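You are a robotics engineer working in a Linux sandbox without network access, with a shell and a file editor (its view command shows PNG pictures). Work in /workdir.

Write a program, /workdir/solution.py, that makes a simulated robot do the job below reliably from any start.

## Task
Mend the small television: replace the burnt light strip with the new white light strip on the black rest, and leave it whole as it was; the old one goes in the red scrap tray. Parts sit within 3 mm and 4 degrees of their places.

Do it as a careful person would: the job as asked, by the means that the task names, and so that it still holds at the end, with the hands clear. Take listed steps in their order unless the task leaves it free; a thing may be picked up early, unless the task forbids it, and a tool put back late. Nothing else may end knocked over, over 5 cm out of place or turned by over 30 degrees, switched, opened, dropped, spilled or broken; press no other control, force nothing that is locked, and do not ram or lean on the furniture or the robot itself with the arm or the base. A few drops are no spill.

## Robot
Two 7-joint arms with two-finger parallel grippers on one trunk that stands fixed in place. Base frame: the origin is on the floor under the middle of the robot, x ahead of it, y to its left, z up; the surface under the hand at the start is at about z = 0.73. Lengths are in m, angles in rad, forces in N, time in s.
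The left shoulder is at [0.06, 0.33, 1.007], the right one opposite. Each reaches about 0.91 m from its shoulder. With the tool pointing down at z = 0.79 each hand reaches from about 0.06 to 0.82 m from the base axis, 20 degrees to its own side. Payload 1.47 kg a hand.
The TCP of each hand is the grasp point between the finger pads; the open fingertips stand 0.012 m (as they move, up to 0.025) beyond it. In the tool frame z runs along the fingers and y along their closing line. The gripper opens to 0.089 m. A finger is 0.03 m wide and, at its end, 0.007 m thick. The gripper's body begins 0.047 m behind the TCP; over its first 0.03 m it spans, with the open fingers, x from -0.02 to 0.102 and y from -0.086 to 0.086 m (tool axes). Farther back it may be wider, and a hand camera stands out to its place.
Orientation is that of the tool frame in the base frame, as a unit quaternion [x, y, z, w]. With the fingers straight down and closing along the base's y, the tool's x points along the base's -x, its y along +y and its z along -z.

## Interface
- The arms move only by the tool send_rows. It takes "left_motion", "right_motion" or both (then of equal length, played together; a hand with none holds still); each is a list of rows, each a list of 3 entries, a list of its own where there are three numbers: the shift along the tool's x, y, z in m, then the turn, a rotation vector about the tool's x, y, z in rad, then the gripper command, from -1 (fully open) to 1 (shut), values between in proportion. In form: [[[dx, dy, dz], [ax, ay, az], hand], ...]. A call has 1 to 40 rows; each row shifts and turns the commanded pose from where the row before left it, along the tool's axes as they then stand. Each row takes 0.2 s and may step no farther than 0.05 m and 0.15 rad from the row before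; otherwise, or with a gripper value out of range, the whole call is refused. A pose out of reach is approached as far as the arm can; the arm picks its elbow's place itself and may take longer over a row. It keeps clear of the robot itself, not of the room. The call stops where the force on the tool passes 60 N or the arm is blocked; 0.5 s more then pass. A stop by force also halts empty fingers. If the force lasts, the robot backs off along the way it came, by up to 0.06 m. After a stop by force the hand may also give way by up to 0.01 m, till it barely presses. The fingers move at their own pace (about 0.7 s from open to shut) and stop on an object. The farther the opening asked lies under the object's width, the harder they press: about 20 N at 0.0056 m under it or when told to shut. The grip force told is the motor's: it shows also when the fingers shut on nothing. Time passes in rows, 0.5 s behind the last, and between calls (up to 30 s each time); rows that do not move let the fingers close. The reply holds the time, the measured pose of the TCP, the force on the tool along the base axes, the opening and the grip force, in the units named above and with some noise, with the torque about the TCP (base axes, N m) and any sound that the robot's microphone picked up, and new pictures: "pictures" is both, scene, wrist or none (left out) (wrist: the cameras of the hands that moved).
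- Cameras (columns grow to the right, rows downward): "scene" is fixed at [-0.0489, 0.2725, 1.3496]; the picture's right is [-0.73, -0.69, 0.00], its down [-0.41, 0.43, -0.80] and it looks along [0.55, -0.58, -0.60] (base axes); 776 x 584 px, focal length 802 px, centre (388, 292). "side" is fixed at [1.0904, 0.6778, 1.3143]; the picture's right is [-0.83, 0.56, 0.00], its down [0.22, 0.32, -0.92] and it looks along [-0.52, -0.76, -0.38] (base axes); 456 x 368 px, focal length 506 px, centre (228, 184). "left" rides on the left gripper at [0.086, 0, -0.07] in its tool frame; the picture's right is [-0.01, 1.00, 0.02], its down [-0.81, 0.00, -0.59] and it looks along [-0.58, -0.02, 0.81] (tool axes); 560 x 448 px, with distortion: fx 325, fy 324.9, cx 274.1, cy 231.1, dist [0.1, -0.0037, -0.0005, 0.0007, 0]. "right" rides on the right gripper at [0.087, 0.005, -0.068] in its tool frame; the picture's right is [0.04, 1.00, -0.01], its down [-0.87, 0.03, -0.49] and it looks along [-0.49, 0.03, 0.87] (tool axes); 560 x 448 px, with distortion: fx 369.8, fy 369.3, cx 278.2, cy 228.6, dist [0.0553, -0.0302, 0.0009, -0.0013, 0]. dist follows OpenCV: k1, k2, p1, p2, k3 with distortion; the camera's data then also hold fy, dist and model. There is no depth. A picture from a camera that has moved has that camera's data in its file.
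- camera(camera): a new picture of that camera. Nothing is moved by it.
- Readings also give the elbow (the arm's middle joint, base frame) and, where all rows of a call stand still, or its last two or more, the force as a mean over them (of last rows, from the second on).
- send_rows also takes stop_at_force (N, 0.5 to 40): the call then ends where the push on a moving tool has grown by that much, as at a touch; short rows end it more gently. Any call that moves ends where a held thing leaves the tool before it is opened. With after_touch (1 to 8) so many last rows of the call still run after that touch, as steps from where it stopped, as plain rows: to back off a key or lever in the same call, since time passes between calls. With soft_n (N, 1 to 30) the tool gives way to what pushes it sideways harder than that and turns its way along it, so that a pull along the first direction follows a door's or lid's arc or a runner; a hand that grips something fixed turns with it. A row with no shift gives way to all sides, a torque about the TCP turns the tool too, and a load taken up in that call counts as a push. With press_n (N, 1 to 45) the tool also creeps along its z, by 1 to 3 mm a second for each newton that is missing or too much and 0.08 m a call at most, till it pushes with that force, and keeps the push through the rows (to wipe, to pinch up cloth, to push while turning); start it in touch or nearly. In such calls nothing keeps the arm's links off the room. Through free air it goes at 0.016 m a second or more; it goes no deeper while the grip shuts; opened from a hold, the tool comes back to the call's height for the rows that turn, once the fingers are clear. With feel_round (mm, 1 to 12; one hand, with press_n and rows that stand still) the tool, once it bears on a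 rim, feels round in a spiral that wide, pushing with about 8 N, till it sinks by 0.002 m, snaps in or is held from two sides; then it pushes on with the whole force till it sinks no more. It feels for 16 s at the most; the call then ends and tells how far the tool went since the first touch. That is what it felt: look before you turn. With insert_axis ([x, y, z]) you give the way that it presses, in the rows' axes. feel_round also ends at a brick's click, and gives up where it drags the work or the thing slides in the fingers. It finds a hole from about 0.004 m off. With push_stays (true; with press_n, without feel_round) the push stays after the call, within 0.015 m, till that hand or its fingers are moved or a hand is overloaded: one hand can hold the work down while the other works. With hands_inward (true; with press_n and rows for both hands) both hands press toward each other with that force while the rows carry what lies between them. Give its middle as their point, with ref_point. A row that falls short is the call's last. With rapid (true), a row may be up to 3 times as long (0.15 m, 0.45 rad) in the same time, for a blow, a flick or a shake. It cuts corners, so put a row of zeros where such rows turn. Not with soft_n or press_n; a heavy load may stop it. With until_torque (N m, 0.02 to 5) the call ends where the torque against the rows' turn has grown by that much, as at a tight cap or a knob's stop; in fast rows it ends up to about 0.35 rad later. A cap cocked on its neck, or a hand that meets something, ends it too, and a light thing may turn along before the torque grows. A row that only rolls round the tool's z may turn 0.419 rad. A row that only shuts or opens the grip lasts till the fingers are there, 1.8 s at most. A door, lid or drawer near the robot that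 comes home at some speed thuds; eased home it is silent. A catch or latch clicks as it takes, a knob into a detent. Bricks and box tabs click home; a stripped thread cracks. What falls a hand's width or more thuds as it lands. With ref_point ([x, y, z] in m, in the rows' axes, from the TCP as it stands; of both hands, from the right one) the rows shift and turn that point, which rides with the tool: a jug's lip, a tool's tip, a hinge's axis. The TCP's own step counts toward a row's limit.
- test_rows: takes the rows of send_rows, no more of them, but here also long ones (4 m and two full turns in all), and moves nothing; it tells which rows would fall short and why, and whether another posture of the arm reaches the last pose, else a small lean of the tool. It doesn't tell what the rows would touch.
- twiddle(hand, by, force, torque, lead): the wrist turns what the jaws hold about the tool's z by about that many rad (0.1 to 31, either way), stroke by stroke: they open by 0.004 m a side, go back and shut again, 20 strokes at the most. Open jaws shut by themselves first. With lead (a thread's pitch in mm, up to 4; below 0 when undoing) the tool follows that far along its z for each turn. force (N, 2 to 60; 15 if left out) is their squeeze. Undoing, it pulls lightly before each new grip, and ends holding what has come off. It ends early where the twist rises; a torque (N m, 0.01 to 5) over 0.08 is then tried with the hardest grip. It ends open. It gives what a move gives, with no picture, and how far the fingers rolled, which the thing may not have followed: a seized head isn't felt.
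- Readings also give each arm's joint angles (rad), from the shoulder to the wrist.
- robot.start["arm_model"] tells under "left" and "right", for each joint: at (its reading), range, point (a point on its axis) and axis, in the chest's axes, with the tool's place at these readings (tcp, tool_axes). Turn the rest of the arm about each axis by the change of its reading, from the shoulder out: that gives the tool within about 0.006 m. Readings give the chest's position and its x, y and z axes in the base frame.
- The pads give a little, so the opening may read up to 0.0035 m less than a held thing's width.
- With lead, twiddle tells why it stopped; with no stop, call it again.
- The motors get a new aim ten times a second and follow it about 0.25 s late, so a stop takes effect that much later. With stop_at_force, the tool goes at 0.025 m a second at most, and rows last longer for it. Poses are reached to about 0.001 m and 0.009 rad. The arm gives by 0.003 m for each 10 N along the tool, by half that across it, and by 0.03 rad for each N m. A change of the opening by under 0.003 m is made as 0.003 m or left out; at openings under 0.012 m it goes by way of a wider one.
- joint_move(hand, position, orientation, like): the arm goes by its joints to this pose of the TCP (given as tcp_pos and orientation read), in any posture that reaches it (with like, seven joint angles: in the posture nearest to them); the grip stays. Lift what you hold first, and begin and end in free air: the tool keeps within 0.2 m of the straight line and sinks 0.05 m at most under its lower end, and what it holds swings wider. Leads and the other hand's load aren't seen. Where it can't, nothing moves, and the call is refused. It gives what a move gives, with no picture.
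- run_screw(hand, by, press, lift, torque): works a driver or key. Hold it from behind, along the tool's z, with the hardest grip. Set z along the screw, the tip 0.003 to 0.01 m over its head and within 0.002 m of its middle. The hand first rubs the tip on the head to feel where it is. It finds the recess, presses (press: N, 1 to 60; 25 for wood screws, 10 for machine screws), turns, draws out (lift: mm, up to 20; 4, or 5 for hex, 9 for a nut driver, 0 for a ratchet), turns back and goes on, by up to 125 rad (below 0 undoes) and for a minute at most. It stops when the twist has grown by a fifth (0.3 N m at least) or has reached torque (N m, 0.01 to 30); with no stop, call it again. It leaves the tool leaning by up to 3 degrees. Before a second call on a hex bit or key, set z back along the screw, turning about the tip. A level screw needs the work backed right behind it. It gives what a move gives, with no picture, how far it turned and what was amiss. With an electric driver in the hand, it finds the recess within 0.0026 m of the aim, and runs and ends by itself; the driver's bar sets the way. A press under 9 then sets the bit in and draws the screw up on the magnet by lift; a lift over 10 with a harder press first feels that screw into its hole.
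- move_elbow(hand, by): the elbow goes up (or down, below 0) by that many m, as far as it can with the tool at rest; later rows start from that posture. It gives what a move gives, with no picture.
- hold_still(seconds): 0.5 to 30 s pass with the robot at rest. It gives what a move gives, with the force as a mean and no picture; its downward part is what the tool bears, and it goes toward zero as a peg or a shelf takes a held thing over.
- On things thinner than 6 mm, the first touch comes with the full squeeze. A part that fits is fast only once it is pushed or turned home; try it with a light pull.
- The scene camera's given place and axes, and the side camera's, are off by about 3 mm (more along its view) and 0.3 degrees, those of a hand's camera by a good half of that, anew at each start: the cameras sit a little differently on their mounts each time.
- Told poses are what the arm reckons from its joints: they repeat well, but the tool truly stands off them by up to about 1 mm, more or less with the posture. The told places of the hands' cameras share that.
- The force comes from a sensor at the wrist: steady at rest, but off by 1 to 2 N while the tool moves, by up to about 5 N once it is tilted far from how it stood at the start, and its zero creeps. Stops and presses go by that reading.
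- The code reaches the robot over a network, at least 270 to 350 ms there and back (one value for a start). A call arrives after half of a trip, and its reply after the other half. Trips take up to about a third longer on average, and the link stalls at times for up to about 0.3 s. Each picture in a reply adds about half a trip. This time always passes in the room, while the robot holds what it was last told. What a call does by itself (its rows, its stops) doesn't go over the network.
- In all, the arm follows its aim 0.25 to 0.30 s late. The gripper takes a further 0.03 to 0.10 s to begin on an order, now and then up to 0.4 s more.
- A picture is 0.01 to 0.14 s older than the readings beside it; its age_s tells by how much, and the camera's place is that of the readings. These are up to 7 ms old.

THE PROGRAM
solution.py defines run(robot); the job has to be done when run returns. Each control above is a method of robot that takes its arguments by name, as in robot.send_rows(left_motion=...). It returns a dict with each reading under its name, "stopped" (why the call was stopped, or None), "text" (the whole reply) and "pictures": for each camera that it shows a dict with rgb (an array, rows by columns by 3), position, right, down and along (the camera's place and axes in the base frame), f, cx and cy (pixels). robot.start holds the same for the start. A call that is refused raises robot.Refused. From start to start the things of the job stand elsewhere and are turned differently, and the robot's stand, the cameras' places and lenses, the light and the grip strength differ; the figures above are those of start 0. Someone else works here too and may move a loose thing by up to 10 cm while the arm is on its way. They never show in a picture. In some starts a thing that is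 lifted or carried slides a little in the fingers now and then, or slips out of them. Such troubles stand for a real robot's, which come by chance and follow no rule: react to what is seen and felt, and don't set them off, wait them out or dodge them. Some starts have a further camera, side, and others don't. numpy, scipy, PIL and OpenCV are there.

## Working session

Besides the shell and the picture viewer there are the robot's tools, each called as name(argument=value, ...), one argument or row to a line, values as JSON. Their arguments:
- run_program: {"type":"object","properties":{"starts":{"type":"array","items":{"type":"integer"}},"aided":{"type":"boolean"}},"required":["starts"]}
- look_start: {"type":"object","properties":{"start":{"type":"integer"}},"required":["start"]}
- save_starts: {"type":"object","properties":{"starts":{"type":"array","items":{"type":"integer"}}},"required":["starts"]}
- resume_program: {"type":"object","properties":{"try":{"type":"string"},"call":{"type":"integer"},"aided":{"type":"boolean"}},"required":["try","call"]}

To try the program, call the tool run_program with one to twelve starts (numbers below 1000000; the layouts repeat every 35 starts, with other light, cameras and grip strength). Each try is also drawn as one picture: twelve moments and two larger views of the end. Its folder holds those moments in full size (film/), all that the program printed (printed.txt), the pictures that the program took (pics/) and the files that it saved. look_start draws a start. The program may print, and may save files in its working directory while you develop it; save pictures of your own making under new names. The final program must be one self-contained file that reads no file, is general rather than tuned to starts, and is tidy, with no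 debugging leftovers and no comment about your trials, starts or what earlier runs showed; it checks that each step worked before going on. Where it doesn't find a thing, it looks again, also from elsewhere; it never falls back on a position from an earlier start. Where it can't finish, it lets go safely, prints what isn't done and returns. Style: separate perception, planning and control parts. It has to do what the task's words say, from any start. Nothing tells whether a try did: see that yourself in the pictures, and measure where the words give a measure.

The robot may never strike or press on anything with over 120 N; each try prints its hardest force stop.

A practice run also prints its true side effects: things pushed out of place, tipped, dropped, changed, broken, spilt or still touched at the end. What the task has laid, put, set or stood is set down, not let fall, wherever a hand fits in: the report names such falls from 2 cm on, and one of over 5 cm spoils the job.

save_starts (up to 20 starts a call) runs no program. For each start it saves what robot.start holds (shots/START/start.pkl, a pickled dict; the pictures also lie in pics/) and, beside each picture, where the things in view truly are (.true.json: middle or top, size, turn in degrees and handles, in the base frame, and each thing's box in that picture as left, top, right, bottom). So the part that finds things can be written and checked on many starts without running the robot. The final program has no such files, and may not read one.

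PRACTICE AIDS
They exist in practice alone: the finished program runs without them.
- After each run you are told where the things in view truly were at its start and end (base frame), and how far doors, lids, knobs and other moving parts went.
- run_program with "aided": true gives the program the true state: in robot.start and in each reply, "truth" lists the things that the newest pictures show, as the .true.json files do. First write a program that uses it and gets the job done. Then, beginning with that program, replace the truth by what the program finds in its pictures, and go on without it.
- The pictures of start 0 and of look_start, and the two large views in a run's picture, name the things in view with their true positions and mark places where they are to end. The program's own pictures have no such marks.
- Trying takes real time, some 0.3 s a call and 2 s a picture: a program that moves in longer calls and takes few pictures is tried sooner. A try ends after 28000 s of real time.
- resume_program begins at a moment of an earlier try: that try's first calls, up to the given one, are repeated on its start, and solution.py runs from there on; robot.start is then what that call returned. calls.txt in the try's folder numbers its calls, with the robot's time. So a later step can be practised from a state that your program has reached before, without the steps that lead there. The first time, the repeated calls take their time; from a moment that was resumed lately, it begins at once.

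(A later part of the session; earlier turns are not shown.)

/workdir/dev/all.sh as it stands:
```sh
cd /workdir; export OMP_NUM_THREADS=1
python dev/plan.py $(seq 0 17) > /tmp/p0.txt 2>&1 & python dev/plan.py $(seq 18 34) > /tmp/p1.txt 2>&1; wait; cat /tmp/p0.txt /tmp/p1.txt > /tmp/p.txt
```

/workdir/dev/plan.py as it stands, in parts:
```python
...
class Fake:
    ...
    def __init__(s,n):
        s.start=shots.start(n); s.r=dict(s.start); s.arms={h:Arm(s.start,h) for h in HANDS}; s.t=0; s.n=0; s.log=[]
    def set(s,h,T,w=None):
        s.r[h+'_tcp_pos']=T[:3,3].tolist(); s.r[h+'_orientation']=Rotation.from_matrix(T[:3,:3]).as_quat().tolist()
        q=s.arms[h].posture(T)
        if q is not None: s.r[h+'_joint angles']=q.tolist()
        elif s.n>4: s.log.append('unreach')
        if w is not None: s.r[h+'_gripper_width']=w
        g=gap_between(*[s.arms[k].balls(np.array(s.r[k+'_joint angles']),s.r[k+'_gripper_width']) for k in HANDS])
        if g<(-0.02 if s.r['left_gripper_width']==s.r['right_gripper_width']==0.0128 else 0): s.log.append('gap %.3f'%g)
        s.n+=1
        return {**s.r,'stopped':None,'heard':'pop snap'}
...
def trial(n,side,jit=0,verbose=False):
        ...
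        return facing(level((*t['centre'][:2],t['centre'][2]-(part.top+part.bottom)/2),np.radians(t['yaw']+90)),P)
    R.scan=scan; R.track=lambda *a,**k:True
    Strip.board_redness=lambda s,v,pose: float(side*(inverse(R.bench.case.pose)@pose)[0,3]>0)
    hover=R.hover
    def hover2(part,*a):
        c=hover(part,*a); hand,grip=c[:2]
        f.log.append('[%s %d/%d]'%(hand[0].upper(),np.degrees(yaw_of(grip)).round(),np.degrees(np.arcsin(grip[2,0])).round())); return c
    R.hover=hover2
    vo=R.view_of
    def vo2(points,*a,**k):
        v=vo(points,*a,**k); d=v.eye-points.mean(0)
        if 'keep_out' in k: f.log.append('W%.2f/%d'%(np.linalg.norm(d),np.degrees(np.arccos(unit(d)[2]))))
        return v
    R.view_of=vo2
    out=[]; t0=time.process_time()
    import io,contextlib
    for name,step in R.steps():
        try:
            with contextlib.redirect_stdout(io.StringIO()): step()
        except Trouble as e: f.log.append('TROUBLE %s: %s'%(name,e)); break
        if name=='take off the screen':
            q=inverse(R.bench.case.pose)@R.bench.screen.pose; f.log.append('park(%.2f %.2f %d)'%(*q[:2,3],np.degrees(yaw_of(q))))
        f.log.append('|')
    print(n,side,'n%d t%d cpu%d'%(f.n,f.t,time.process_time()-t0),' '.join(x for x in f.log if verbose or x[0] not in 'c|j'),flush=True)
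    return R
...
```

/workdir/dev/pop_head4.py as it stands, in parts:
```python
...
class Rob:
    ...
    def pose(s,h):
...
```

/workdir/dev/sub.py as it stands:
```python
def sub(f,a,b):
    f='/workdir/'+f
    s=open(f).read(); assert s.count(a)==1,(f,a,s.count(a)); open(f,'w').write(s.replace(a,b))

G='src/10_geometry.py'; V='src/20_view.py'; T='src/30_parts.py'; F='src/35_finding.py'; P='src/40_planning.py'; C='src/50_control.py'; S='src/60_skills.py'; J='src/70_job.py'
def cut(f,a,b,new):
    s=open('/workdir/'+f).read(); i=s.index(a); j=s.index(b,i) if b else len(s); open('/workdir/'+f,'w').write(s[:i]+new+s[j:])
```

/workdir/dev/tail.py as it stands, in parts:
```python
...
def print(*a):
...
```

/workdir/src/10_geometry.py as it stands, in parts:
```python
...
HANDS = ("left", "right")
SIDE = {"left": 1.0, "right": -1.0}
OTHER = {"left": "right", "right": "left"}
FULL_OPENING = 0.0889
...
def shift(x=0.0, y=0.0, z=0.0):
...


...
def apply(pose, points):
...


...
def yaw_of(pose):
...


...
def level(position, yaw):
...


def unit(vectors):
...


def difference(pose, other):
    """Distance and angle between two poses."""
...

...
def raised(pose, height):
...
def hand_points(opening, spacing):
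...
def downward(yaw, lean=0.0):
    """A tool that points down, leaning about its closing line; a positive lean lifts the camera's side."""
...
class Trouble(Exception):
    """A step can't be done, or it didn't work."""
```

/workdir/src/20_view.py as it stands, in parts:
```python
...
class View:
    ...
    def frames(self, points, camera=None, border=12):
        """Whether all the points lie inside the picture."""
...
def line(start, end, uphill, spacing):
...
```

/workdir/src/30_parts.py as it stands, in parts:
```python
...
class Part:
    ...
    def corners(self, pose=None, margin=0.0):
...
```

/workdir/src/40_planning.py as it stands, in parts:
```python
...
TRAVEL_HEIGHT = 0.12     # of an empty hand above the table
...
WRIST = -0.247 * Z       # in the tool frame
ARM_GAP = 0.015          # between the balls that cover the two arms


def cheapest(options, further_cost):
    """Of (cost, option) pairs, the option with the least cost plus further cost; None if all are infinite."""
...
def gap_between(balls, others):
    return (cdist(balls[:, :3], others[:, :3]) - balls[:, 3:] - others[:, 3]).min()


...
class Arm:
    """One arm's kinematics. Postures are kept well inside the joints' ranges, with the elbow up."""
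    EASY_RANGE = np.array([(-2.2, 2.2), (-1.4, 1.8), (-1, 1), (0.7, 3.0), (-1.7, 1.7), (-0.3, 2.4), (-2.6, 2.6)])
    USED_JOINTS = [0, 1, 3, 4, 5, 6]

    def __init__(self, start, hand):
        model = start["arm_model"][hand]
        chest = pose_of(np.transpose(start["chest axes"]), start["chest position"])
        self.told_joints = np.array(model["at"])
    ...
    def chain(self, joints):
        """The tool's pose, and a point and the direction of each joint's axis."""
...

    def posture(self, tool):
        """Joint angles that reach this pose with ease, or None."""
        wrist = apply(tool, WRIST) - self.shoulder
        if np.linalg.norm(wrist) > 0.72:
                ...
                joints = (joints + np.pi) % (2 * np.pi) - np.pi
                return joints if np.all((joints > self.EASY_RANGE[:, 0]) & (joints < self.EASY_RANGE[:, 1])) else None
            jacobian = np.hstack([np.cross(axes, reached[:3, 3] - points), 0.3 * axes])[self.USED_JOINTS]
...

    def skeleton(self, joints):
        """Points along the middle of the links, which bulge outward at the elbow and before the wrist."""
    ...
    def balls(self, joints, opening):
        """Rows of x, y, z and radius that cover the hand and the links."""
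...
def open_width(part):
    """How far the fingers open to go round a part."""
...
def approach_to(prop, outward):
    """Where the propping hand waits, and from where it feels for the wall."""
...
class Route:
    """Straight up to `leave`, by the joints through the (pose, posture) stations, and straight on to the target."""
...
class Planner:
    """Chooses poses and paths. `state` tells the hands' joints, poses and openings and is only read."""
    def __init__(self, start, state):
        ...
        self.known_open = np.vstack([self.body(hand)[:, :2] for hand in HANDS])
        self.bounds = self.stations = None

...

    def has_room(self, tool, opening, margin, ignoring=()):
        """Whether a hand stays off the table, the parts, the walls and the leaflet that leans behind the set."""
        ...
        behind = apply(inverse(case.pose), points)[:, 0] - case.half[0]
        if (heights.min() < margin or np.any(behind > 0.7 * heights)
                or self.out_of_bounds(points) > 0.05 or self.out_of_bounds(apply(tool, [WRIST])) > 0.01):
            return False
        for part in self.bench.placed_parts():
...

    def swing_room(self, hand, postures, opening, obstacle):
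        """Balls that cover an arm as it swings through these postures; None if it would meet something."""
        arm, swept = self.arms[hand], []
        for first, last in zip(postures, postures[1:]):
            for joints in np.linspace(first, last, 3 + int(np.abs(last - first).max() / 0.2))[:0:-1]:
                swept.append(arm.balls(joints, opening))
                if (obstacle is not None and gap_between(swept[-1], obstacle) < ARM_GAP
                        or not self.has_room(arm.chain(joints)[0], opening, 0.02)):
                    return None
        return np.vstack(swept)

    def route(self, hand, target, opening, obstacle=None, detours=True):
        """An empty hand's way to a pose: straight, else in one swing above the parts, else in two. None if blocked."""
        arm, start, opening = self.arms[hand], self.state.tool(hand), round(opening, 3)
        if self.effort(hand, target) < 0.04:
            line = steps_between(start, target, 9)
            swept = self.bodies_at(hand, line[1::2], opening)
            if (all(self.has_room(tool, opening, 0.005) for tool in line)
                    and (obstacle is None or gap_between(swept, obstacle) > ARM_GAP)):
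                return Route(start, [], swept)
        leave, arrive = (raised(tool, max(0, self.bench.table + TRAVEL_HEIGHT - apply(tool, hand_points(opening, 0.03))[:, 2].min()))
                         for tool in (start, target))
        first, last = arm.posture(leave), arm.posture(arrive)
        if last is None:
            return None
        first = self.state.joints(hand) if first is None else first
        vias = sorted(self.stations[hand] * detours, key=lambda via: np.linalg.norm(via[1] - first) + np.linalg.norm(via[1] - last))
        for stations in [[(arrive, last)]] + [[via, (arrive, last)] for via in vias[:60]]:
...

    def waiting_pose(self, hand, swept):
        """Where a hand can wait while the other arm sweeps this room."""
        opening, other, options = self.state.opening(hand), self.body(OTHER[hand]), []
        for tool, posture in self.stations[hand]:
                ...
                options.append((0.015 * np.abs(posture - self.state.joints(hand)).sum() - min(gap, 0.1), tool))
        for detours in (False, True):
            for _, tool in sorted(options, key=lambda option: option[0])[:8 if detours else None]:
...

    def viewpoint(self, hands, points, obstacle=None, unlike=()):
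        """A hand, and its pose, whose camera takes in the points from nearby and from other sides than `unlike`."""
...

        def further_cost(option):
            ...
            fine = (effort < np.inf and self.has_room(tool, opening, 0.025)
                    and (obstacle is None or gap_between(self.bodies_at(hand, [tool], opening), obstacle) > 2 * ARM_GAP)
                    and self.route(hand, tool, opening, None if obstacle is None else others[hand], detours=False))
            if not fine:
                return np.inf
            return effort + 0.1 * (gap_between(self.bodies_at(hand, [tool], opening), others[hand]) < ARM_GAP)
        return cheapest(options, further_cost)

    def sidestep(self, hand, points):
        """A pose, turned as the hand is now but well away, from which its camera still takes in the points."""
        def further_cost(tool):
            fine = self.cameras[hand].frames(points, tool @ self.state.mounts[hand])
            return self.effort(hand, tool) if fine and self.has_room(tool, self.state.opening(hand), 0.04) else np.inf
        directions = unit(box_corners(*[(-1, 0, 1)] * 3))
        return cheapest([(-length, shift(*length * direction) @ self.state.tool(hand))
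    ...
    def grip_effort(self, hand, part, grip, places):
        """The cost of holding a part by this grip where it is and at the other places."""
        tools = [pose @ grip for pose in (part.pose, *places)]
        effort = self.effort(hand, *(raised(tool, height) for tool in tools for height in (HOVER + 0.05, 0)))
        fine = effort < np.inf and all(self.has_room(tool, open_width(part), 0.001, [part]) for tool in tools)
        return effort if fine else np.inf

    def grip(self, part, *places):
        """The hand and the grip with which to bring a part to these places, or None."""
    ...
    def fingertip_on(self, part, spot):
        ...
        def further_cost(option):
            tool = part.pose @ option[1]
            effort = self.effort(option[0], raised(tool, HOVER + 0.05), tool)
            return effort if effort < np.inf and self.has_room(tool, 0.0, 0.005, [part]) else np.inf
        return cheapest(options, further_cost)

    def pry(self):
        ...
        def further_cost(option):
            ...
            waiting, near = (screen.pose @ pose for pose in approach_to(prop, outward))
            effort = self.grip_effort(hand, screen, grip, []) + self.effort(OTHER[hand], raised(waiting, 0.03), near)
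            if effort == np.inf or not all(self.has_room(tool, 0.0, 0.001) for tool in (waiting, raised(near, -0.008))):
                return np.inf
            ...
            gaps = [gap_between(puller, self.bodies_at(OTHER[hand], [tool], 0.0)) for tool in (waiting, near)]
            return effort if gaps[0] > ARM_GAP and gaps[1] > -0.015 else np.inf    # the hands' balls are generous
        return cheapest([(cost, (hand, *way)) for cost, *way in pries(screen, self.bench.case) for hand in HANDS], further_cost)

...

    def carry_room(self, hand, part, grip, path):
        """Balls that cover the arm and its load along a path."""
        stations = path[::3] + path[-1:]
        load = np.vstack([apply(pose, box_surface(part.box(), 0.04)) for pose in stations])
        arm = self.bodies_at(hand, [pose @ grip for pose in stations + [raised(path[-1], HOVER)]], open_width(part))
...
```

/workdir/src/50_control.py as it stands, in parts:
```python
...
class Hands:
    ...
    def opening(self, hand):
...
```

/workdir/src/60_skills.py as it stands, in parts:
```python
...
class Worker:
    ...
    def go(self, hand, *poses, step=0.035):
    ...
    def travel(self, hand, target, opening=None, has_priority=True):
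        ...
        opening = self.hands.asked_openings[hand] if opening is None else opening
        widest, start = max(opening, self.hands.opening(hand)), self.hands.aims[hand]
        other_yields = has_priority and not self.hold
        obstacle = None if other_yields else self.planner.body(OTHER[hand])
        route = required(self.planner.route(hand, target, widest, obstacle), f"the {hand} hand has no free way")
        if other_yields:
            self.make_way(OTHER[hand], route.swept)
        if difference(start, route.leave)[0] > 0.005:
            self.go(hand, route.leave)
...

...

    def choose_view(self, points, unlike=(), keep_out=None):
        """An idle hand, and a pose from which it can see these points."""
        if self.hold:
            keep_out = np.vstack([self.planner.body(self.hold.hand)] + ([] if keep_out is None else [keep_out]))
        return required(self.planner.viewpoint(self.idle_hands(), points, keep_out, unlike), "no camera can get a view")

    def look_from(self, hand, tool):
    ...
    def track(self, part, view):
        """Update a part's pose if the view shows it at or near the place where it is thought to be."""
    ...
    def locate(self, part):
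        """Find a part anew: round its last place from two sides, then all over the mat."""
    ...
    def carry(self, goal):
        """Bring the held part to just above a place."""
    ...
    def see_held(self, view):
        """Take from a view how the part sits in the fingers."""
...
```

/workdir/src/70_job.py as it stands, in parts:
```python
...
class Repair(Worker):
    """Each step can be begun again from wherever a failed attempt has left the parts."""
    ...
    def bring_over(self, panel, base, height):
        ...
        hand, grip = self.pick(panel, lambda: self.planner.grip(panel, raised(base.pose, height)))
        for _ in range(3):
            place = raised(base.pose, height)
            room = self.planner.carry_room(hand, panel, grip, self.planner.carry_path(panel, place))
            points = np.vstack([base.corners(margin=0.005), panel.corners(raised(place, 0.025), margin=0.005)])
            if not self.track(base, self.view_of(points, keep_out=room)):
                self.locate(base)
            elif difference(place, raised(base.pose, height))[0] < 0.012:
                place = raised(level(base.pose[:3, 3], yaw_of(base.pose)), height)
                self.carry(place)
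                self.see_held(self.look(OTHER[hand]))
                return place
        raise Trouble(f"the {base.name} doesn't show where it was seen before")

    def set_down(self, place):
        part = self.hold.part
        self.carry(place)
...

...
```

View /tmp/m.png

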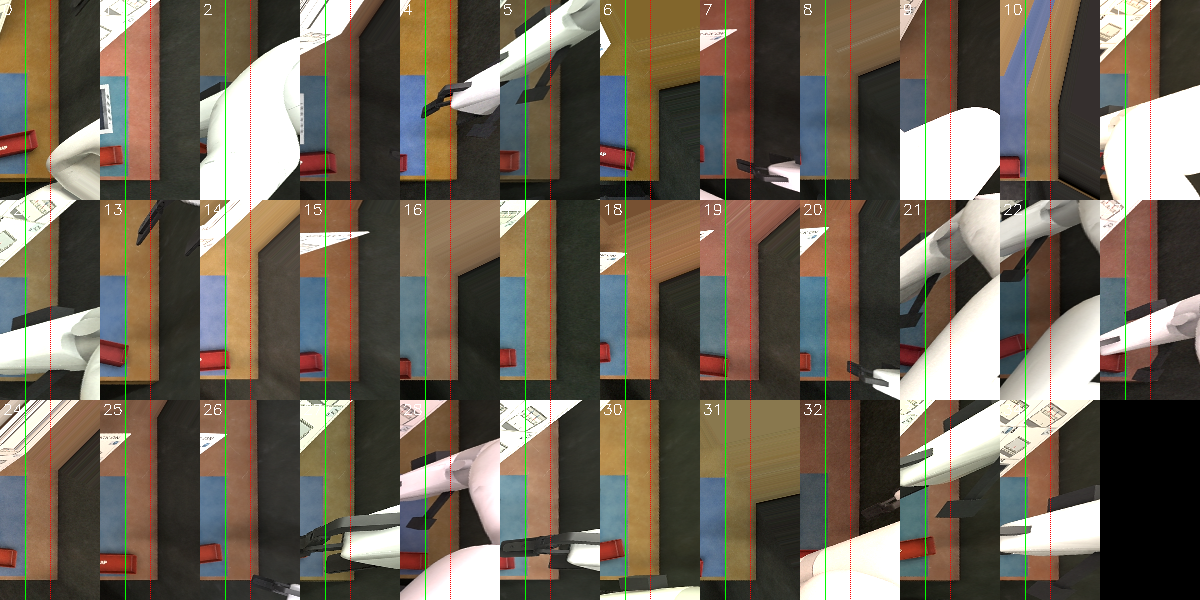

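```bash
cd /workdir
python - <<'E'
exec(open('dev/sub.py').read())
cut(P,"        self.bounds = self.stations = None","    def has_room(",'''        self.bounds = self.wall = self.stations = None

    def use(self, bench):
        """The hands keep over the mat and where the robot has been; the links keep off the wall at the mat's end."""
        self.bench = bench
        i, j = np.nonzero(bench.bare_mat)
        mat = np.vstack([np.column_stack([bench.grid.xs[i], bench.grid.ys[j]]), bench.case.corners(margin=0.03)[:, :2]])
        hull = ConvexHull(np.vstack([self.known_open, mat]))
        self.known_open, self.bounds = hull.points[hull.vertices], hull.equations
        yaw = np.radians((cv2.minAreaRect(np.float32(1000 * mat))[2] + 45) % 90 - 45)
        to_wall = np.array([np.sin(yaw), -np.cos(yaw)])
        self.wall = to_wall, max(np.max(mat @ to_wall) + 0.035, self.arms["right"].shoulder[:2] @ to_wall + 0.071)
        self.stations = {hand: list(self.spread_stations(hand)) for hand in HANDS}

    def spread_stations(self, hand):
        """(pose, posture) pairs well above the table, from the outside inward, to wait at or to pass through."""
        for bearing, (reach, height), roll in itertools.product(
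                np.radians(np.arange(72, -91, -12)) * SIDE[hand], STATION_RINGS, (1, 2, 3)):
            tool = (level((*self.arms[hand].shoulder[:2], self.bench.table + height), bearing)
                    @ shift(reach) @ downward(roll * np.pi / 2))
            posture = self.posture(hand, tool) if self.has_room(tool, FULL_OPENING, 0.02) else None
            if posture is not None:
                yield tool, posture

    def out_of_bounds(self, points):
        return np.max(points[:, :2] @ self.bounds[:, :2].T + self.bounds[:, 2])

    def clears_wall(self, hand, joints):
        to_wall, limit = self.wall
        return np.max(self.arms[hand].skeleton(joints)[:, :2] @ to_wall) < limit

    def posture(self, hand, tool):
        joints = self.arms[hand].posture(tool)
        return joints if joints is not None and self.clears_wall(hand, joints) else None

    def body(self, hand):
        return self.arms[hand].balls(self.state.joints(hand), self.state.opening(hand))

    def bodies_at(self, hand, tools, opening):
        arm = self.arms[hand]
        postures = [arm.posture(tool) for tool in tools]
        return np.vstack([arm.balls(self.state.joints(hand) if joints is None else joints, opening) for joints in postures])

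    def effort(self, hand, *tools):
        """A small cost for going to these poses in turn; infinite if one is out of reach."""
        joints, cost = self.state.joints(hand), 0.0
        for index, tool in enumerate(tools):
            posture = self.posture(hand, tool)
            if posture is None or (index and abs(posture[6] - joints[6]) > 2.5):
                return np.inf
            joints, cost = posture, cost + 0.015 * np.abs(posture - joints).sum()
        return cost

    def free_stations(self, hand, swept):
        """(gap, pose, posture) of the stations at which an arm is clear of the room that the other one sweeps."""
        for tool, posture in self.stations[hand]:
            gap = gap_between(self.arms[hand].balls(posture, self.state.opening(hand)), swept)
            if gap > 2 * ARM_GAP:
                yield gap, tool, posture

    def crowding(self, hand, tools, opening):
        """A small cost if the other arm has to make way for these poses; infinite if it has nowhere to go."""
        room = self.bodies_at(hand, tools, opening)
        if gap_between(room, self.body(OTHER[hand])) > 2 * ARM_GAP:
            return 0.0
        return 0.05 if any(self.free_stations(OTHER[hand], room + (0, 0, 0, ARM_GAP))) else np.inf

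''')
sub(P,"ARM_GAP = 0.015          # between the balls that cover the two arms\n","ARM_GAP = 0.015          # between the balls that cover the two arms\nSTATION_RINGS = (0.22, 0.22), (0.3, 0.34), (0.38, 0.18), (0.48, 0.36), (0.55, 0.2)    # reach and height\n")
sub(P,'''        if (heights.min() < margin or np.any(behind > 0.7 * heights)
                or self.out_of_bounds(points) > 0.05 or self.out_of_bounds(apply(tool, [WRIST])) > 0.01):
''','''        if heights.min() < margin or np.any(behind > 0.7 * heights) or self.out_of_bounds(points) > 0.08:
''')
sub(P,'''                        or not self.has_room(arm.chain(joints)[0], opening, 0.02)):''','''                        or not self.clears_wall(hand, joints) or not self.has_room(arm.chain(joints)[0], opening, 0.02)):''')
sub(P,"first, last = arm.posture(leave), arm.posture(arrive)","first, last = self.arms[hand].posture(leave), self.posture(hand, arrive)")
sub(P,"arm, start, opening = self.arms[hand], self.state.tool(hand), round(opening, 3)","start, opening = self.state.tool(hand), round(opening, 3)")
sub(P,"            if (all(self.has_room(tool, opening, 0.005) for tool in line)\n","            if (self.effort(hand, *line[1::2]) < np.inf and all(self.has_room(tool, opening, 0.005) for tool in line)\n")
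cut(P,"        opening, other, options = self.state.opening(hand), self.body(OTHER[hand]), []","        for detours in (False, True):",'''        opening, other = self.state.opening(hand), self.body(OTHER[hand])
        options = [(0.015 * np.abs(posture - self.state.joints(hand)).sum() - min(gap, 0.1), tool)
                   for gap, tool, posture in self.free_stations(hand, swept)]
''')
sub(P,'''            if not fine:
                return np.inf
            return effort + 0.1 * (gap_between(self.bodies_at(hand, [tool], opening), others[hand]) < ARM_GAP)
''','''            return effort + 2 * self.crowding(hand, [tool], opening) if fine else np.inf
''')
sub(P,'''            fine = self.cameras[hand].frames(points, tool @ self.state.mounts[hand])
            return self.effort(hand, tool) if fine and self.has_room(tool, self.state.opening(hand), 0.04) else np.inf
''','''            fine = self.cameras[hand].frames(points, tool @ self.state.mounts[hand]) and self.has_room(tool, FULL_OPENING, 0.04)
            return self.effort(hand, tool) + 0.2 * self.crowding(hand, [tool], FULL_OPENING) if fine else np.inf
''')
sub(P,'''        return effort if fine else np.inf

    def grip(self''','''        return effort + self.crowding(hand, tools, open_width(part)) if fine else np.inf

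    def grip(self''')
sub(P,'''            return effort if effort < np.inf and self.has_room(tool, 0.0, 0.005, [part]) else np.inf
''','''            fine = effort < np.inf and self.has_room(tool, 0.0, 0.005, [part])
            return effort + self.crowding(option[0], [tool], 0.0) if fine else np.inf
''')
sub(P,"tops)]\n\n\n    def carry_room","tops)]\n\n    def carry_room")
cut(J,"        for _ in range(3):\n            place = raised(base.pose, height)","    def set_down",'''        for _ in range(3):
            place = raised(base.pose, height)
            room = self.planner.carry_room(hand, panel, grip, [raised(place, 0.02)])
            points = np.vstack([base.corners(margin=0.005), panel.corners(raised(place, 0.025), margin=0.005)])
            watcher = self.choose_view(points, keep_out=room)
            if not self.track(base, self.look_from(*watcher)):
                self.locate(base)
            elif difference(place, raised(base.pose, height))[0] < 0.012:
                place = raised(level(base.pose[:3, 3], yaw_of(base.pose)), height)
                self.carry(place)
                self.see_held(self.look_from(*watcher))
                return place
        raise Trouble(f"the {base.name} doesn't show where it was seen before")

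''')
s=open('dev/plan.py').read()
s=s[:s.index("    vo=R.view_of")]+'''    vo=R.choose_view
    def vo2(points,*a,**k):
        h,T=vo(points,*a,**k); d=(T@R.hands.mounts[h])[:3,3]-points.mean(0)
        if k.get('keep_out') is not None: f.log.append('W%.2f/%d'%(np.linalg.norm(d),np.degrees(np.arccos(unit(d)[2]))))
        return h,T
    R.choose_view=vo2; f.R=R
'''+s[s.index("    out=[]; t0"):]
s=s.replace("        if w is not None: s.r","        if q is not None and s.R.planner.wall and np.max(s.arms[h].skeleton(q)[:,:2]@s.R.planner.wall[0])>s.R.planner.wall[1]+0.003: s.log.append('WALL')\n        if w is not None: s.r")
s=s.replace("        f.log.append('|')","        f.log.append('|'); f.step+=1").replace("s.log=[]","s.log=[]; s.step=0").replace("s.log.append('unreach')","s.log.append('unreach%d'%s.step)").replace("'gap %.3f'%g","'gap%d %.3f'%(s.step,g)")
open('dev/plan.py','w').write(s)
E
time sh dev/all.sh; sed 's/\[\([LR]\)[^]]*\] */\1/g' /tmp/p.txt | cut -c1-220
```

```text
0 1 n183 t300 cpu11 LRpark(0.06 -0.28 0) RRRRRRRRW0.39/43 RW0.39/43 R
1 1 n135 t236 cpu9 unreach2 RRpark(-0.00 0.34 0) RRRRRRRRTROUBLE put back the diffuser: no camera can get a view
2 1 n5 t5 cpu4 TROUBLE take off the screen: the right hand has no free way
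3 1 n12 t18 cpu4 unreach2 LTROUBLE take off the screen: the right hand has no free way
4 1 n185 t301 cpu12 LLpark(0.02 0.30 0) LLLLLLLLW0.42/28 LW0.42/28 L
5 1 n178 t293 cpu10 Lunreach2 Lpark(0.02 0.30 0) LLLLLLLLW0.39/29 LW0.40/29 L
6 1 n5 t5 cpu6 TROUBLE take off the screen: the right hand can't make way
7 1 n5 t6 cpu4 TROUBLE take off the screen: the right hand has no free way
8 1 n182 t299 cpu11 RLpark(-0.04 0.30 0) LLLLLLLLW0.37/53 LW0.39/53 L
9 1 n76 t144 cpu5 LWALL Lpark(0.02 0.30 0) LLLTROUBLE put the burnt strip in the scrap tray: the right hand can't make way
10 1 n11 t15 cpu2 LTROUBLE take off the screen: the right hand has no free way
11 1 n183 t305 cpu8 LLpark(-0.08 0.28 -57) LLLLLLLLW0.29/34 LW0.29/34 L
12 1 n183 t301 cpu10 unreach2 LLpark(-0.00 0.30 0) LLLLLLLLW0.37/33 LW0.37/33 L
13 1 n11 t15 cpu4 RTROUBLE take off the screen: the left hand has no free way
14 1 n178 t294 cpu8 RRpark(-0.00 -0.24 85) RRRRRRRRW0.30/35 RW0.30/35 R
15 1 n11 t15 cpu3 unreach2 LTROUBLE take off the screen: the right hand has no free way
16 1 n178 t298 cpu15 unreach2 RLpark(-0.00 0.30 0) LRRRRRRLW0.39/27 LW0.40/27 R
17 1 n42 t85 cpu8 unreach2 RLpark(0.02 0.26 71) TROUBLE take off the diffuser: no hand can get at the diffuser
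18 1 n5 t5 cpu8 TROUBLE take off the screen: the right hand can't make way
19 1 n11 t15 cpu3 LTROUBLE take off the screen: the right hand has no free way
20 1 n13 t22 cpu6 unreach2 RTROUBLE take off the screen: the left hand has no free way
21 1 n11 t14 cpu4 LTROUBLE take off the screen: the right hand has no free way
22 1 n176 t288 cpu13 unreach2 LLpark(0.04 0.30 0) LLLLLLLLW0.34/19 LW0.37/19 L
23 1 n137 t239 cpu10 RRpark(-0.10 0.28 85) RRRRRRRRTROUBLE put back the diffuser: no camera can get a view
24 1 n12 t18 cpu4 unreach2 LTROUBLE take off the screen: the right hand has no free way
25 1 n77 t153 cpu9 RLpark(0.02 0.30 0) LLLTROUBLE put the burnt strip in the scrap tray: the right hand can't make way
26 1 n184 t298 cpu12 LLpark(-0.00 0.28 0) LLLLLLLLW0.47/14 LW0.47/14 L
27 1 n182 t293 cpu10 unreach2 LLpark(0.06 0.28 0) LLLLLLLLW0.32/31 LW0.32/31 L
28 1 n91 t171 cpu17 unreach2 RLpark(0.02 0.30 0) LLLLTROUBLE put the burnt strip in the scrap tray: the right hand can't make way
29 1 n189 t316 cpu14 RLpark(-0.04 0.30 0) LLRLLLRLW0.40/51 LW0.42/37 L
30 1 n5 t5 cpu2 TROUBLE take off the screen: the right hand has no free way
31 1 n183 t297 cpu15 unreach2 RLpark(-0.02 0.28 0) LLLLLLLLW0.35/37 LW0.35/37 L
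32 1 n12 t18 cpu4 unreach2 RTROUBLE take off the screen: the left hand has no free way
33 1 n5 t5 cpu4 TROUBLE take off the screen: the right hand has no free way
34 1 n183 t310 cpu13 LLpark(0.02 0.28 -85) LLLRLLLLW0.29/32 LW0.29/32 L
real	2m39.802s
user	4m59.615s
sys	0m1.748s
```

```bash
cd /workdir && python - <<'E'
exec(open('dev/sub.py').read())
cut(P,"    def clears_wall(","    def body(",'''    def wall_gap(self, hand, joints):
        to_wall, limit = self.wall
        return limit - np.max(self.arms[hand].skeleton(joints)[:, :2] @ to_wall)

    def posture(self, hand, tool):
        joints = self.arms[hand].posture(tool)
        return joints if joints is not None and self.wall_gap(hand, joints) > 0 else None

''')
cut(P,"    def swing_room(","    def route(",'''    def swing_room(self, hand, postures, opening, obstacle):
        """Balls that cover an arm as it swings through these postures; None if it would meet something.
        An arm that is already near the wall or the obstacle only mustn't get nearer."""
        arm = self.arms[hand]
        swept = [arm.balls(postures[0], opening)]
        least_wall_gap = min(0.0, self.wall_gap(hand, postures[0])) - 0.003
        least_gap = min(ARM_GAP, gap_between(swept[0], obstacle) - 0.003)
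        for first, last in zip(postures, postures[1:]):
            for joints in np.linspace(first, last, 3 + int(np.abs(last - first).max() / 0.2))[:0:-1]:
                swept.append(arm.balls(joints, opening))
                if (gap_between(swept[-1], obstacle) < least_gap or self.wall_gap(hand, joints) < least_wall_gap
                        or not self.has_room(arm.chain(joints)[0], opening, 0.02)):
                    return None
        return np.vstack(swept[1:])

''')
sub(P,"def route(self, hand, target, opening, obstacle=None, detours=True):","def route(self, hand, target, opening, obstacle=NOTHING, detours=True):")
sub(P,"and (obstacle is None or gap_between(swept, obstacle) > ARM_GAP)):","and gap_between(swept, obstacle) > ARM_GAP):")
sub(P,"        first = self.state.joints(hand) if first is None else first\n","        if first is None or difference(start, leave)[0] < 0.005:\n            first = self.state.joints(hand)\n")
sub(P,"def viewpoint(self, hands, points, obstacle=None, unlike=()):","def viewpoint(self, hands, points, obstacle=NOTHING, unlike=()):")
sub(P,"(obstacle is None or gap_between(self.bodies_at(hand, [tool], opening), obstacle) > 2 * ARM_GAP)","gap_between(self.bodies_at(hand, [tool], opening), obstacle) > 2 * ARM_GAP")
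sub(P,"None if obstacle is None else others[hand]","others[hand] if len(obstacle) else NOTHING")
sub(P,"others[:, 3]).min()","others[:, 3]).min(initial=np.inf)")
sub(P,"STATION_RINGS =","NOTHING = np.zeros((0, 4))\nSTATION_RINGS =")
sub(S,"obstacle = None if other_yields","obstacle = NOTHING if other_yields")
sub(S,"keep_out=None):","keep_out=NOTHING):")
sub(S,"np.vstack([self.planner.body(self.hold.hand)] + ([] if keep_out is None else [keep_out]))","np.vstack([self.planner.body(self.hold.hand), keep_out])")
E
cat > /tmp/c.py <<'E'
import sys; A=[int(x) for x in sys.argv[1:]]; sys.argv=['x']; __name__='x'
exec(open('/workdir/dev/plan.py').read())
_s=Repair.steps; Repair.steps=lambda s:_s(s)[:3]
def pry(s,prop,outward):
    hand,screen,grip=vars(s.hold).values(); P=s.planner; h=OTHER[hand]
    waiting,near=(screen.pose@p for p in approach_to(prop,outward))
    print('  ',hand,outward,grip[:2,3],'q',P.posture(h,waiting),'now',s.hands.joints(h),'gap now %.3f'%gap_between(P.body(h),P.body(hand)))
    for T in (near,waiting,raised(waiting,0.03),raised(waiting,0.06),raised(shift(*screen.pose[:3,:3]@outward*0.04)@waiting,0.06)):
        q=P.arms[h].posture(T)
        print('     ',q is not None and 'wall %.3f gap %.3f'%(P.wall_gap(h,q),gap_between(P.arms[h].balls(q,0.0),P.body(hand))),P.has_room(T,0,0.02),P.has_room(T,0.088,0.02))
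    raise Trouble('x')
Repair.pry=pry
for n in A: trial(n,1)
E
python /tmp/c.py 3 10 13 15 19 20 21 24 32
```

```text
3 1 n12 t18 cpu5 [R 90/0] TROUBLE take off the screen: x
10 1 n11 t15 cpu3 [L 180/0] TROUBLE take off the screen: x
13 1 n11 t15 cpu5 [R -180/0] TROUBLE take off the screen: x
15 1 n11 t15 cpu3 unreach2 [L 180/0] TROUBLE take off the screen: x
19 1 n11 t15 cpu4 [L -90/0] TROUBLE take off the screen: x
20 1 n12 t18 cpu3 [R 90/0] TROUBLE take off the screen: x
21 1 n11 t14 cpu4 [L 180/0] TROUBLE take off the screen: x
24 1 n12 t18 cpu4 unreach2 [L 180/0] TROUBLE take off the screen: x
32 1 n12 t18 cpu4 unreach2 [R 180/0] TROUBLE take off the screen: x
```

```bash
cd /workdir && sed -i 's/^def pry(s,prop,outward):/import functools\ndef pry(s,prop,outward,print=functools.partial(print,file=sys.stderr)):/' /tmp/c.py && python /tmp/c.py 3 10 13 15 19 20 21 24 32 2>&1
```

```text
   right [-0.  1.  0.] [-0.0828  0.1102] q [-0.2527  0.1797  0.      2.3682  1.0535  1.063  -0.8813] now [ 1.257  -0.9419  0.      2.8139 -0.      1.2695 -1.5703] gap now 0.104
      wall 0.659 gap 0.006 False False
      wall 0.734 gap 0.053 True True
      wall 0.734 gap 0.049 True True
      wall 0.734 gap 0.045 True True
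      wall 0.734 gap 0.085 True True
3 1 n12 t18 cpu5 [R 90/0] TROUBLE take off the screen: x
   left [-1.  0.  0.] [-0.0551  0.1314] q [ 0.9941  0.4103  0.      2.0805 -1.4411  0.7306 -2.4752] now [ 1.07  -0.438 -0.62   2.234 -0.26   1.279 -2.567] gap now 0.165
      wall 0.124 gap 0.002 False False
      wall 0.124 gap 0.041 True True
      wall 0.124 gap 0.040 True True
      False True True
      False True True
10 1 n11 t15 cpu3 [L 180/0] TROUBLE take off the screen: x
   right [-1. -0. -0.] [-0.054  -0.1295] q [ 1.2044  0.0949  0.      2.4637 -1.0961  1.031  -2.266 ] now [-1.674  0.855  2.016  2.232 -0.756  1.422 -2.475] gap now 0.103
      wall 0.345 gap -0.013 False False
      wall 0.350 gap 0.039 True True
      wall 0.350 gap 0.038 True True
      wall 0.350 gap 0.025 True True
      wall 0.352 gap 0.059 True True
13 1 n11 t15 cpu5 [R -180/0] TROUBLE take off the screen: x
   left [-1.  0.  0.] [-0.0498  0.1219] q None now [ 0.3848  0.0089  0.      1.9992  0.5174  0.5329 -0.7692] gap now 0.151
      False False False
      False True True
      wall 0.371 gap 0.041 True True
      wall 0.368 gap 0.023 True True
      wall 0.364 gap 0.059 True True
15 1 n11 t15 cpu3 unreach2 [L 180/0] TROUBLE take off the screen: x
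   left [-0. -1. -0.] [-0.0782 -0.1031] q [ 0.0356  1.0259  0.      0.9841  0.8294  1.4865 -0.5086] now [ 0.838 -0.147 -0.337  2.112 -0.052  1.169 -2.618] gap now 0.032
      wall 0.085 gap 0.005 False False
      wall 0.002 gap 0.052 True True
      wall 0.000 gap 0.048 True True
      wall -0.002 gap 0.045 True True
      wall -0.041 gap 0.084 True True
19 1 n11 t15 cpu3 [L -90/0] TROUBLE take off the screen: x
   right [-0.  1.  0.] [-0.0744  0.0972] q [ 0.0799  0.1734  0.      2.3602  1.2338  0.9249 -0.7876] now [ 0.6283 -0.6063  0.      2.2627  0.0001  1.4853 -1.5708] gap now 0.063
      wall 0.639 gap 0.004 False False
      wall 0.731 gap 0.052 True True
      wall 0.731 gap 0.047 True True
      wall 0.731 gap 0.044 True True
      wall 0.771 gap 0.084 True True
20 1 n12 t18 cpu3 [R 90/0] TROUBLE take off the screen: x
   left [-1.  0.  0.] [-0.0487  0.12  ] q [ 1.0455  0.4986  0.      1.9049 -1.2876  0.8134  0.5637] now [ 1.033 -0.429 -0.56   2.105 -0.225  1.41  -2.59 ] gap now 0.197
      wall 0.119 gap 0.003 False False
      wall 0.119 gap 0.030 True True
      wall 0.119 gap 0.028 True True
      wall 0.119 gap 0.028 True True
      wall 0.119 gap 0.042 True True
21 1 n11 t14 cpu3 [L 180/0] TROUBLE take off the screen: x
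   left [-1.  0.  0.] [-0.05    0.1223] q [ 0.8381  0.5117  0.      1.9051 -1.6144  0.1776  0.2381] now [ 0.4189  0.3013  0.      1.7773  0.0001  1.0631 -0.0001] gap now 0.172
      wall 0.358 gap -0.005 False False
      wall 0.349 gap 0.045 True True
      wall 0.345 gap 0.039 True True
      wall 0.341 gap 0.021 True True
      wall 0.337 gap 0.057 True True
24 1 n12 t18 cpu4 unreach2 [L 180/0] TROUBLE take off the screen: x
   right [-1.  0.  0.] [-0.0511  0.1242] q [ 0.8034  0.6928  0.      1.668  -1.0709  0.0685 -0.4363] now [ 0.6279  0.2899  0.      1.7576 -0.0001  1.0942 -1.5708] gap now 0.145
      wall 0.481 gap -0.003 False False
      wall 0.493 gap 0.046 True True
      wall 0.493 gap 0.041 True True
      wall 0.493 gap 0.023 True True
      wall 0.498 gap 0.059 True True
32 1 n12 t18 cpu4 unreach2 [R 180/0] TROUBLE take off the screen: x
```

```bash
cd /workdir && python - <<'E'
exec(open('dev/sub.py').read())
sub(P,'''    """One arm's kinematics. Postures are kept well inside the joints' ranges, with the elbow up."""
    EASY_RANGE = np.array([(-2.2, 2.2), (-1.4, 1.8), (-1, 1), (0.7, 3.0), (-1.7, 1.7), (-0.3, 2.4), (-2.6, 2.6)])
''','''    """One arm's kinematics. Postures are kept inside the joints' ranges, with the elbow up."""
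    RANGE = np.array([(-2.3, 2.3), (-1.5, 1.9), (-1, 1), (0.55, 3.1), (-1.9, 1.9), (-0.45, 2.55), (-2.75, 2.75)])
''')
sub(P,'''    def posture(self, tool):
        """Joint angles that reach this pose with ease, or None."""''','''    def leeway(self, joints):
        return min(np.min(joints - self.RANGE[:, 0]), np.min(self.RANGE[:, 1] - joints))

    def posture(self, tool):
        """Joint angles that reach this pose, or None."""''')
sub(P,"return joints if np.all((joints > self.EASY_RANGE[:, 0]) & (joints < self.EASY_RANGE[:, 1])) else None","return joints if self.leeway(joints) > 0 else None")
sub(P,'''        joints = self.arms[hand].posture(tool)
        return joints if joints is not None and self.wall_gap(hand, joints) > 0 else None
''','''        """Joint angles that reach this pose with room to spare, or None."""
        joints = self.arms[hand].posture(tool)
        fine = joints is not None and self.arms[hand].leeway(joints) > 0.12 and self.wall_gap(hand, joints) > 0
        return joints if fine else None
''')
sub(P,"min(0.0, self.wall_gap(hand, postures[0])) - 0.003","min(-0.008, self.wall_gap(hand, postures[0]) - 0.002)")
cut(P,"    def crowding(","    def has_room(",'''    def crowding(self, hand, room):
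        """A cost if the other arm has to leave this room; infinite if it has nowhere to go."""
        if gap_between(room, self.body(OTHER[hand])) > 2 * ARM_GAP:
            return 0.0
        return next((cost for spare, cost in ((0.08, 0.05), (0.02, 0.3))
                     if any(self.free_stations(OTHER[hand], room + (0, 0, 0, spare)))), np.inf)

''')
cut(P,"        leave, arrive = (raised(tool","    def waiting_pose",'''        leave, arm = self.aloft(start, opening), self.arms[hand]
        first, last = arm.posture(leave), arm.posture(self.aloft(target, opening))
        if last is None:
            return None
        if first is None or difference(start, leave)[0] < 0.005:
            first = self.state.joints(hand)
        for vias in itertools.chain([[]], self.detours(hand, first, last) if detours else []):
            swept = self.swing_room(hand, [first, *vias, last], opening, obstacle)
            if swept is not None:
                stations = [(arm.chain(joints)[0], joints) for joints in (*vias, last)]
                return Route(leave, stations, np.vstack([swept, self.bodies_at(hand, [target], opening)]))
        return None

    def aloft(self, tool, opening):
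        lowest = apply(tool, hand_points(opening, 0.03))[:, 2].min()
        return raised(tool, max(0, self.bench.table + TRAVEL_HEIGHT - lowest))

    def detours(self, hand, first, last):
        """Lists of postures to pass through, the shortest first: a station, or the arm drawn aside, up or in."""
        options = [[posture] for _, posture in self.stations[hand]]
        for aside, (shoulder, elbow) in itertools.product((0, -0.3, 0.3, -0.6, 0.6), ((0, 0), (-0.3, 0), (-0.45, 0.45), (0, -0.3))):
            drawn = np.array([aside, shoulder, 0, elbow, 0, -shoulder - elbow, 0])
            options += [[first + drawn], [last + drawn], [first + drawn, last + drawn]]
        yield from sorted((vias for vias in options if min(map(self.arms[hand].leeway, vias)) > 0),
                          key=lambda vias: np.linalg.norm(np.diff([first, *vias, last], axis=0), axis=1).sum())

''')
sub(P,"2 * self.crowding(hand, [tool], opening)","2 * self.crowding(hand, self.bodies_at(hand, [tool], opening))")
sub(P,"            return self.effort(hand, tool) + 0.2 * self.crowding(hand, [tool], FULL_OPENING) if fine else np.inf\n","""            if not fine:
                return np.inf
            return self.effort(hand, tool) + 0.2 * self.crowding(hand, self.bodies_at(hand, [tool], FULL_OPENING))
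""")
cut(P,"        tools = [pose @ grip for pose in (part.pose, *places)]","    def grip(self",'''        poses, opening = (part.pose, *places), open_width(part)
        effort = self.effort(hand, *(tool for pose in poses for tool in (self.aloft(pose @ grip, opening), pose @ grip)))
        if effort == np.inf or not all(self.has_room(pose @ grip, opening, 0.001, [part]) for pose in poses):
            return np.inf
        return effort + self.crowding(hand, np.vstack([self.carry_room(hand, part, grip, [pose]) for pose in poses]))

''')
cut(P,"            tool = part.pose @ option[1]\n","        return cheapest(options, further_cost)\n\n    def pry",'''            hand, tool = option[0], part.pose @ option[1]
            effort = self.effort(hand, self.aloft(tool, 0.0), tool)
            fine = effort < np.inf and self.has_room(tool, 0.0, 0.005, [part])
            return effort + self.crowding(hand, self.bodies_at(hand, [tool], 0.0)) if fine else np.inf
''')
sub(P,"            effort = self.grip_effort(hand, screen, grip, []) + self.effort(OTHER[hand], raised(waiting, 0.03), near)\n","            effort = self.effort(OTHER[hand], self.aloft(waiting, 0.0), waiting, near)\n")
sub(P,"            return effort if gaps[0] > ARM_GAP and gaps[1] > -0.015 else np.inf    # the hands' balls are generous\n","            fine = gaps[0] > 2 * ARM_GAP and gaps[1] > -0.015    # the hands' balls are generous\n            return effort + self.grip_effort(hand, screen, grip, []) if fine else np.inf\n")
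E
time sh dev/all.sh; sed 's/\[\([LR]\)[^]]*\] */\1/g' /tmp/p.txt | cut -c1-220
```

```text
0 1 n186 t304 cpu13 LRpark(0.06 -0.28 0) RLRRRRRRW0.39/43 RW0.40/43 R
1 1 n135 t236 cpu10 unreach2 RRpark(-0.00 0.34 0) RRRRRRRRTROUBLE put back the diffuser: no camera can get a view
2 1 n180 t296 cpu19 LLpark(-0.02 0.30 0) LLLRLLLLW0.30/35 LW0.29/35 L
3 1 n184 t305 cpu15 RLpark(0.02 0.32 0) LRRRLLLLW0.42/43 LW0.40/43 L
4 1 n185 t301 cpu14 LLpark(0.02 0.30 0) LLLLLLLLW0.42/28 LW0.42/28 L
5 1 n180 t298 cpu12 Lunreach2 Lpark(0.00 0.30 0) LLLLLLLLW0.39/29 LW0.39/29 L
6 1 n181 t301 cpu28 LRpark(0.02 -0.30 0) RLLLLLLRW0.34/15 RW0.34/15 R
7 1 n182 t300 cpu38 unreach2 RLpark(-0.08 0.30 0) LRRRRRRLW0.37/15 LW0.37/15 L
8 1 n182 t300 cpu16 RLpark(-0.04 0.30 0) LLLLLLLLW0.37/53 LW0.39/53 L
9 1 n76 t144 cpu7 LWALL Lpark(0.02 0.30 0) LLLTROUBLE put the burnt strip in the scrap tray: the right hand can't make way
10 1 n11 t15 cpu4 LTROUBLE take off the screen: the right hand has no free way
11 1 n11 t15 cpu4 LTROUBLE take off the screen: the right hand has no free way
12 1 n178 t291 cpu11 unreach2 LLpark(-0.00 0.30 0) LLLLLLLLW0.32/33 LW0.32/33 L
13 1 n11 t15 cpu5 RTROUBLE take off the screen: the left hand has no free way
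14 1 n178 t294 cpu10 RRpark(-0.00 -0.24 85) RRRRRRRRW0.30/35 RW0.30/35 R
15 1 n11 t15 cpu4 unreach2 LTROUBLE take off the screen: the right hand has no free way
16 1 n178 t299 cpu16 unreach2 RLpark(-0.00 0.30 0) LRRRRRRLW0.39/27 LW0.40/27 R
17 1 n184 t306 cpu12 unreach2 RLpark(0.02 0.26 71) LRRRRRRLW0.29/33 LW0.29/33 R
18 1 n12 t18 cpu4 LTROUBLE take off the screen: the right hand has no free way
19 1 n76 t143 cpu9 LLpark(-0.02 0.30 0) LLLTROUBLE put the burnt strip in the scrap tray: the right hand can't make way
20 1 n185 t305 cpu19 RRpark(0.02 0.32 0) RRRRRRRRW0.52/26 LW0.35/19 L
21 1 n11 t14 cpu5 LTROUBLE take off the screen: the right hand has no free way
22 1 n178 t298 cpu22 RLpark(0.04 0.30 0) LLLLLLLLW0.34/19 LW0.37/19 L
23 1 n184 t307 cpu14 RRpark(-0.08 0.28 85) RRRRRRRRW0.54/56 RW0.54/42 R
24 1 n12 t18 cpu6 unreach2 LTROUBLE take off the screen: the right hand has no free way
25 1 n77 t153 cpu11 RLpark(0.02 0.30 0) LLLTROUBLE put the burnt strip in the scrap tray: the right hand can't make way
26 1 n184 t299 cpu14 LLpark(-0.00 0.28 0) LLLLLLLLW0.47/14 LW0.47/14 L
27 1 n182 t294 cpu12 unreach2 LLpark(0.06 0.28 0) LLLLLLLLW0.32/31 LW0.32/31 L
28 1 n188 t313 cpu41 unreach2 RLpark(0.02 0.30 0) LLLLLLLLW0.37/16 LW0.37/16 L
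29 1 n183 t305 cpu14 RLpark(-0.04 0.30 0) LLLLLLLLW0.40/51 LW0.42/37 L
30 1 n11 t15 cpu4 unreach2 RTROUBLE take off the screen: the left hand has no free way
31 1 n182 t296 cpu22 RLpark(-0.02 0.28 0) LLLRRRRLW0.35/37 LW0.35/37 L
32 1 n12 t18 cpu5 RTROUBLE take off the screen: the left hand has no free way
33 1 n181 t301 cpu18 WALL RLpark(-0.04 0.30 0) LLLLLLLLW0.39/31 LW0.39/31 L
34 1 n184 t315 cpu11 LLpark(0.02 0.28 -85) LLLRLLLLW0.29/32 LW0.29/32 L
real	4m11.492s
user	8m6.899s
sys	0m3.047s
```

```bash
cd /workdir && python - <<'E'
exec(open('dev/sub.py').read())
sub(S,"        widest, start = max(opening, self.hands.opening(hand)), self.hands.aims[hand]\n","")
sub(S,"self.planner.route(hand, target, widest, obstacle)","self.planner.route(hand, target, opening, obstacle)")
sub(S,"if difference(start, route.leave)[0] > 0.005:","if difference(self.hands.aims[hand], route.leave)[0] > 0.005:")
E
cat > /tmp/c.py <<'E'
import sys; A=[int(x) for x in sys.argv[1:]]; sys.argv=['x']; __name__='x'
exec(open('/workdir/dev/plan.py').read())
_w=Planner.waiting_pose
def w(s,hand,swept):
    r=_w(s,hand,swept)
    if r is None:
        print(hand,'at',s.state.tool(hand)[:3,3],s.state.joints(hand),'wall',s.wall_gap(hand,s.state.joints(hand)),'gap',gap_between(s.body(hand),s.body(OTHER[hand])),'stations',len(s.stations[hand]),file=sys.stderr)
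        for g,T,q in s.free_stations(hand,swept): print('   ',round(g,3),T[:3,3],q,round(s.wall_gap(hand,q),3),file=sys.stderr)
    return r
Planner.waiting_pose=w
for n in A: trial(n,1)
E
(python /tmp/c.py 9 19 25 10 11 13 > /tmp/a.txt 2>&1 & python /tmp/c.py 15 18 21 24 30 32 > /tmp/b.txt 2>&1; wait; cat /tmp/a.txt /tmp/b.txt) | sed 's/\[\([LR]\)[^]]*\] */\1/g' | cut -c1-200
```

```text
right at [ 0.7361 -0.0963  0.8518] [ 0.1229  0.9965  0.      1.0147  0.8125  1.215  -0.2717] wall 0.0020887638431150157 gap 0.09351608624254894 stations 57
9 1 n76 t144 cpu8 LWALL Lpark(0.02 0.30 0) LLLTROUBLE put the burnt strip in the scrap tray: the right hand can't make way
right at [ 0.693  -0.1321  0.851 ] [ 0.0332  1.0284  0.      0.9797  0.8284  1.4894 -0.5086] wall 0.00104392807154019 gap 0.07236917248600082 stations 104
19 1 n77 t144 cpu10 LLpark(-0.02 0.30 0) LLLTROUBLE put the burnt strip in the scrap tray: the right hand can't make way
right at [ 0.5981 -0.2155  0.9316] [ 0.2092  0.296   0.      1.7672 -0.0001  1.0783  1.5708] wall 0.015386398858297734 gap 0.07280189235023608 stations 57
25 1 n77 t152 cpu14 RLpark(0.02 0.30 0) LLLTROUBLE put the burnt strip in the scrap tray: the right hand can't make way
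10 1 n182 t304 cpu14 Lunreach2 Lpark(-0.04 0.34 0) LLRRRRRLW0.37/20 LW0.37/20 L
11 1 n184 t308 cpu21 LLpark(-0.08 0.28 -57) LLLLLLLLW0.29/34 LW0.29/34 L
13 1 n12 t16 cpu6 RTROUBLE take off the screen: the left hand has no free way
15 1 n182 t296 cpu11 unreach2 LLpark(0.04 0.30 0) LLLLLLLLW0.44/48 LW0.45/48 L
18 1 n13 t19 cpu4 LTROUBLE take off the screen: the right hand has no free way
21 1 n185 t309 cpu16 Lunreach2 Lpark(0.02 0.30 0) LLRRRLRLW0.32/29 LW0.32/29 L
24 1 n185 t305 cpu14 unreach2 LLpark(-0.00 0.30 0) LLLLLLLLW0.47/51 LW0.45/51 L
30 1 n32 t59 cpu7 unreach2 RTROUBLE take off the screen: no hand can get at the screen
32 1 n148 t260 cpu16 RRpark(-0.06 0.32 0) RRgap5 -0.024 gap5 -0.024 RRRRRRTROUBLE put back the diffuser: no camera can get a view
```

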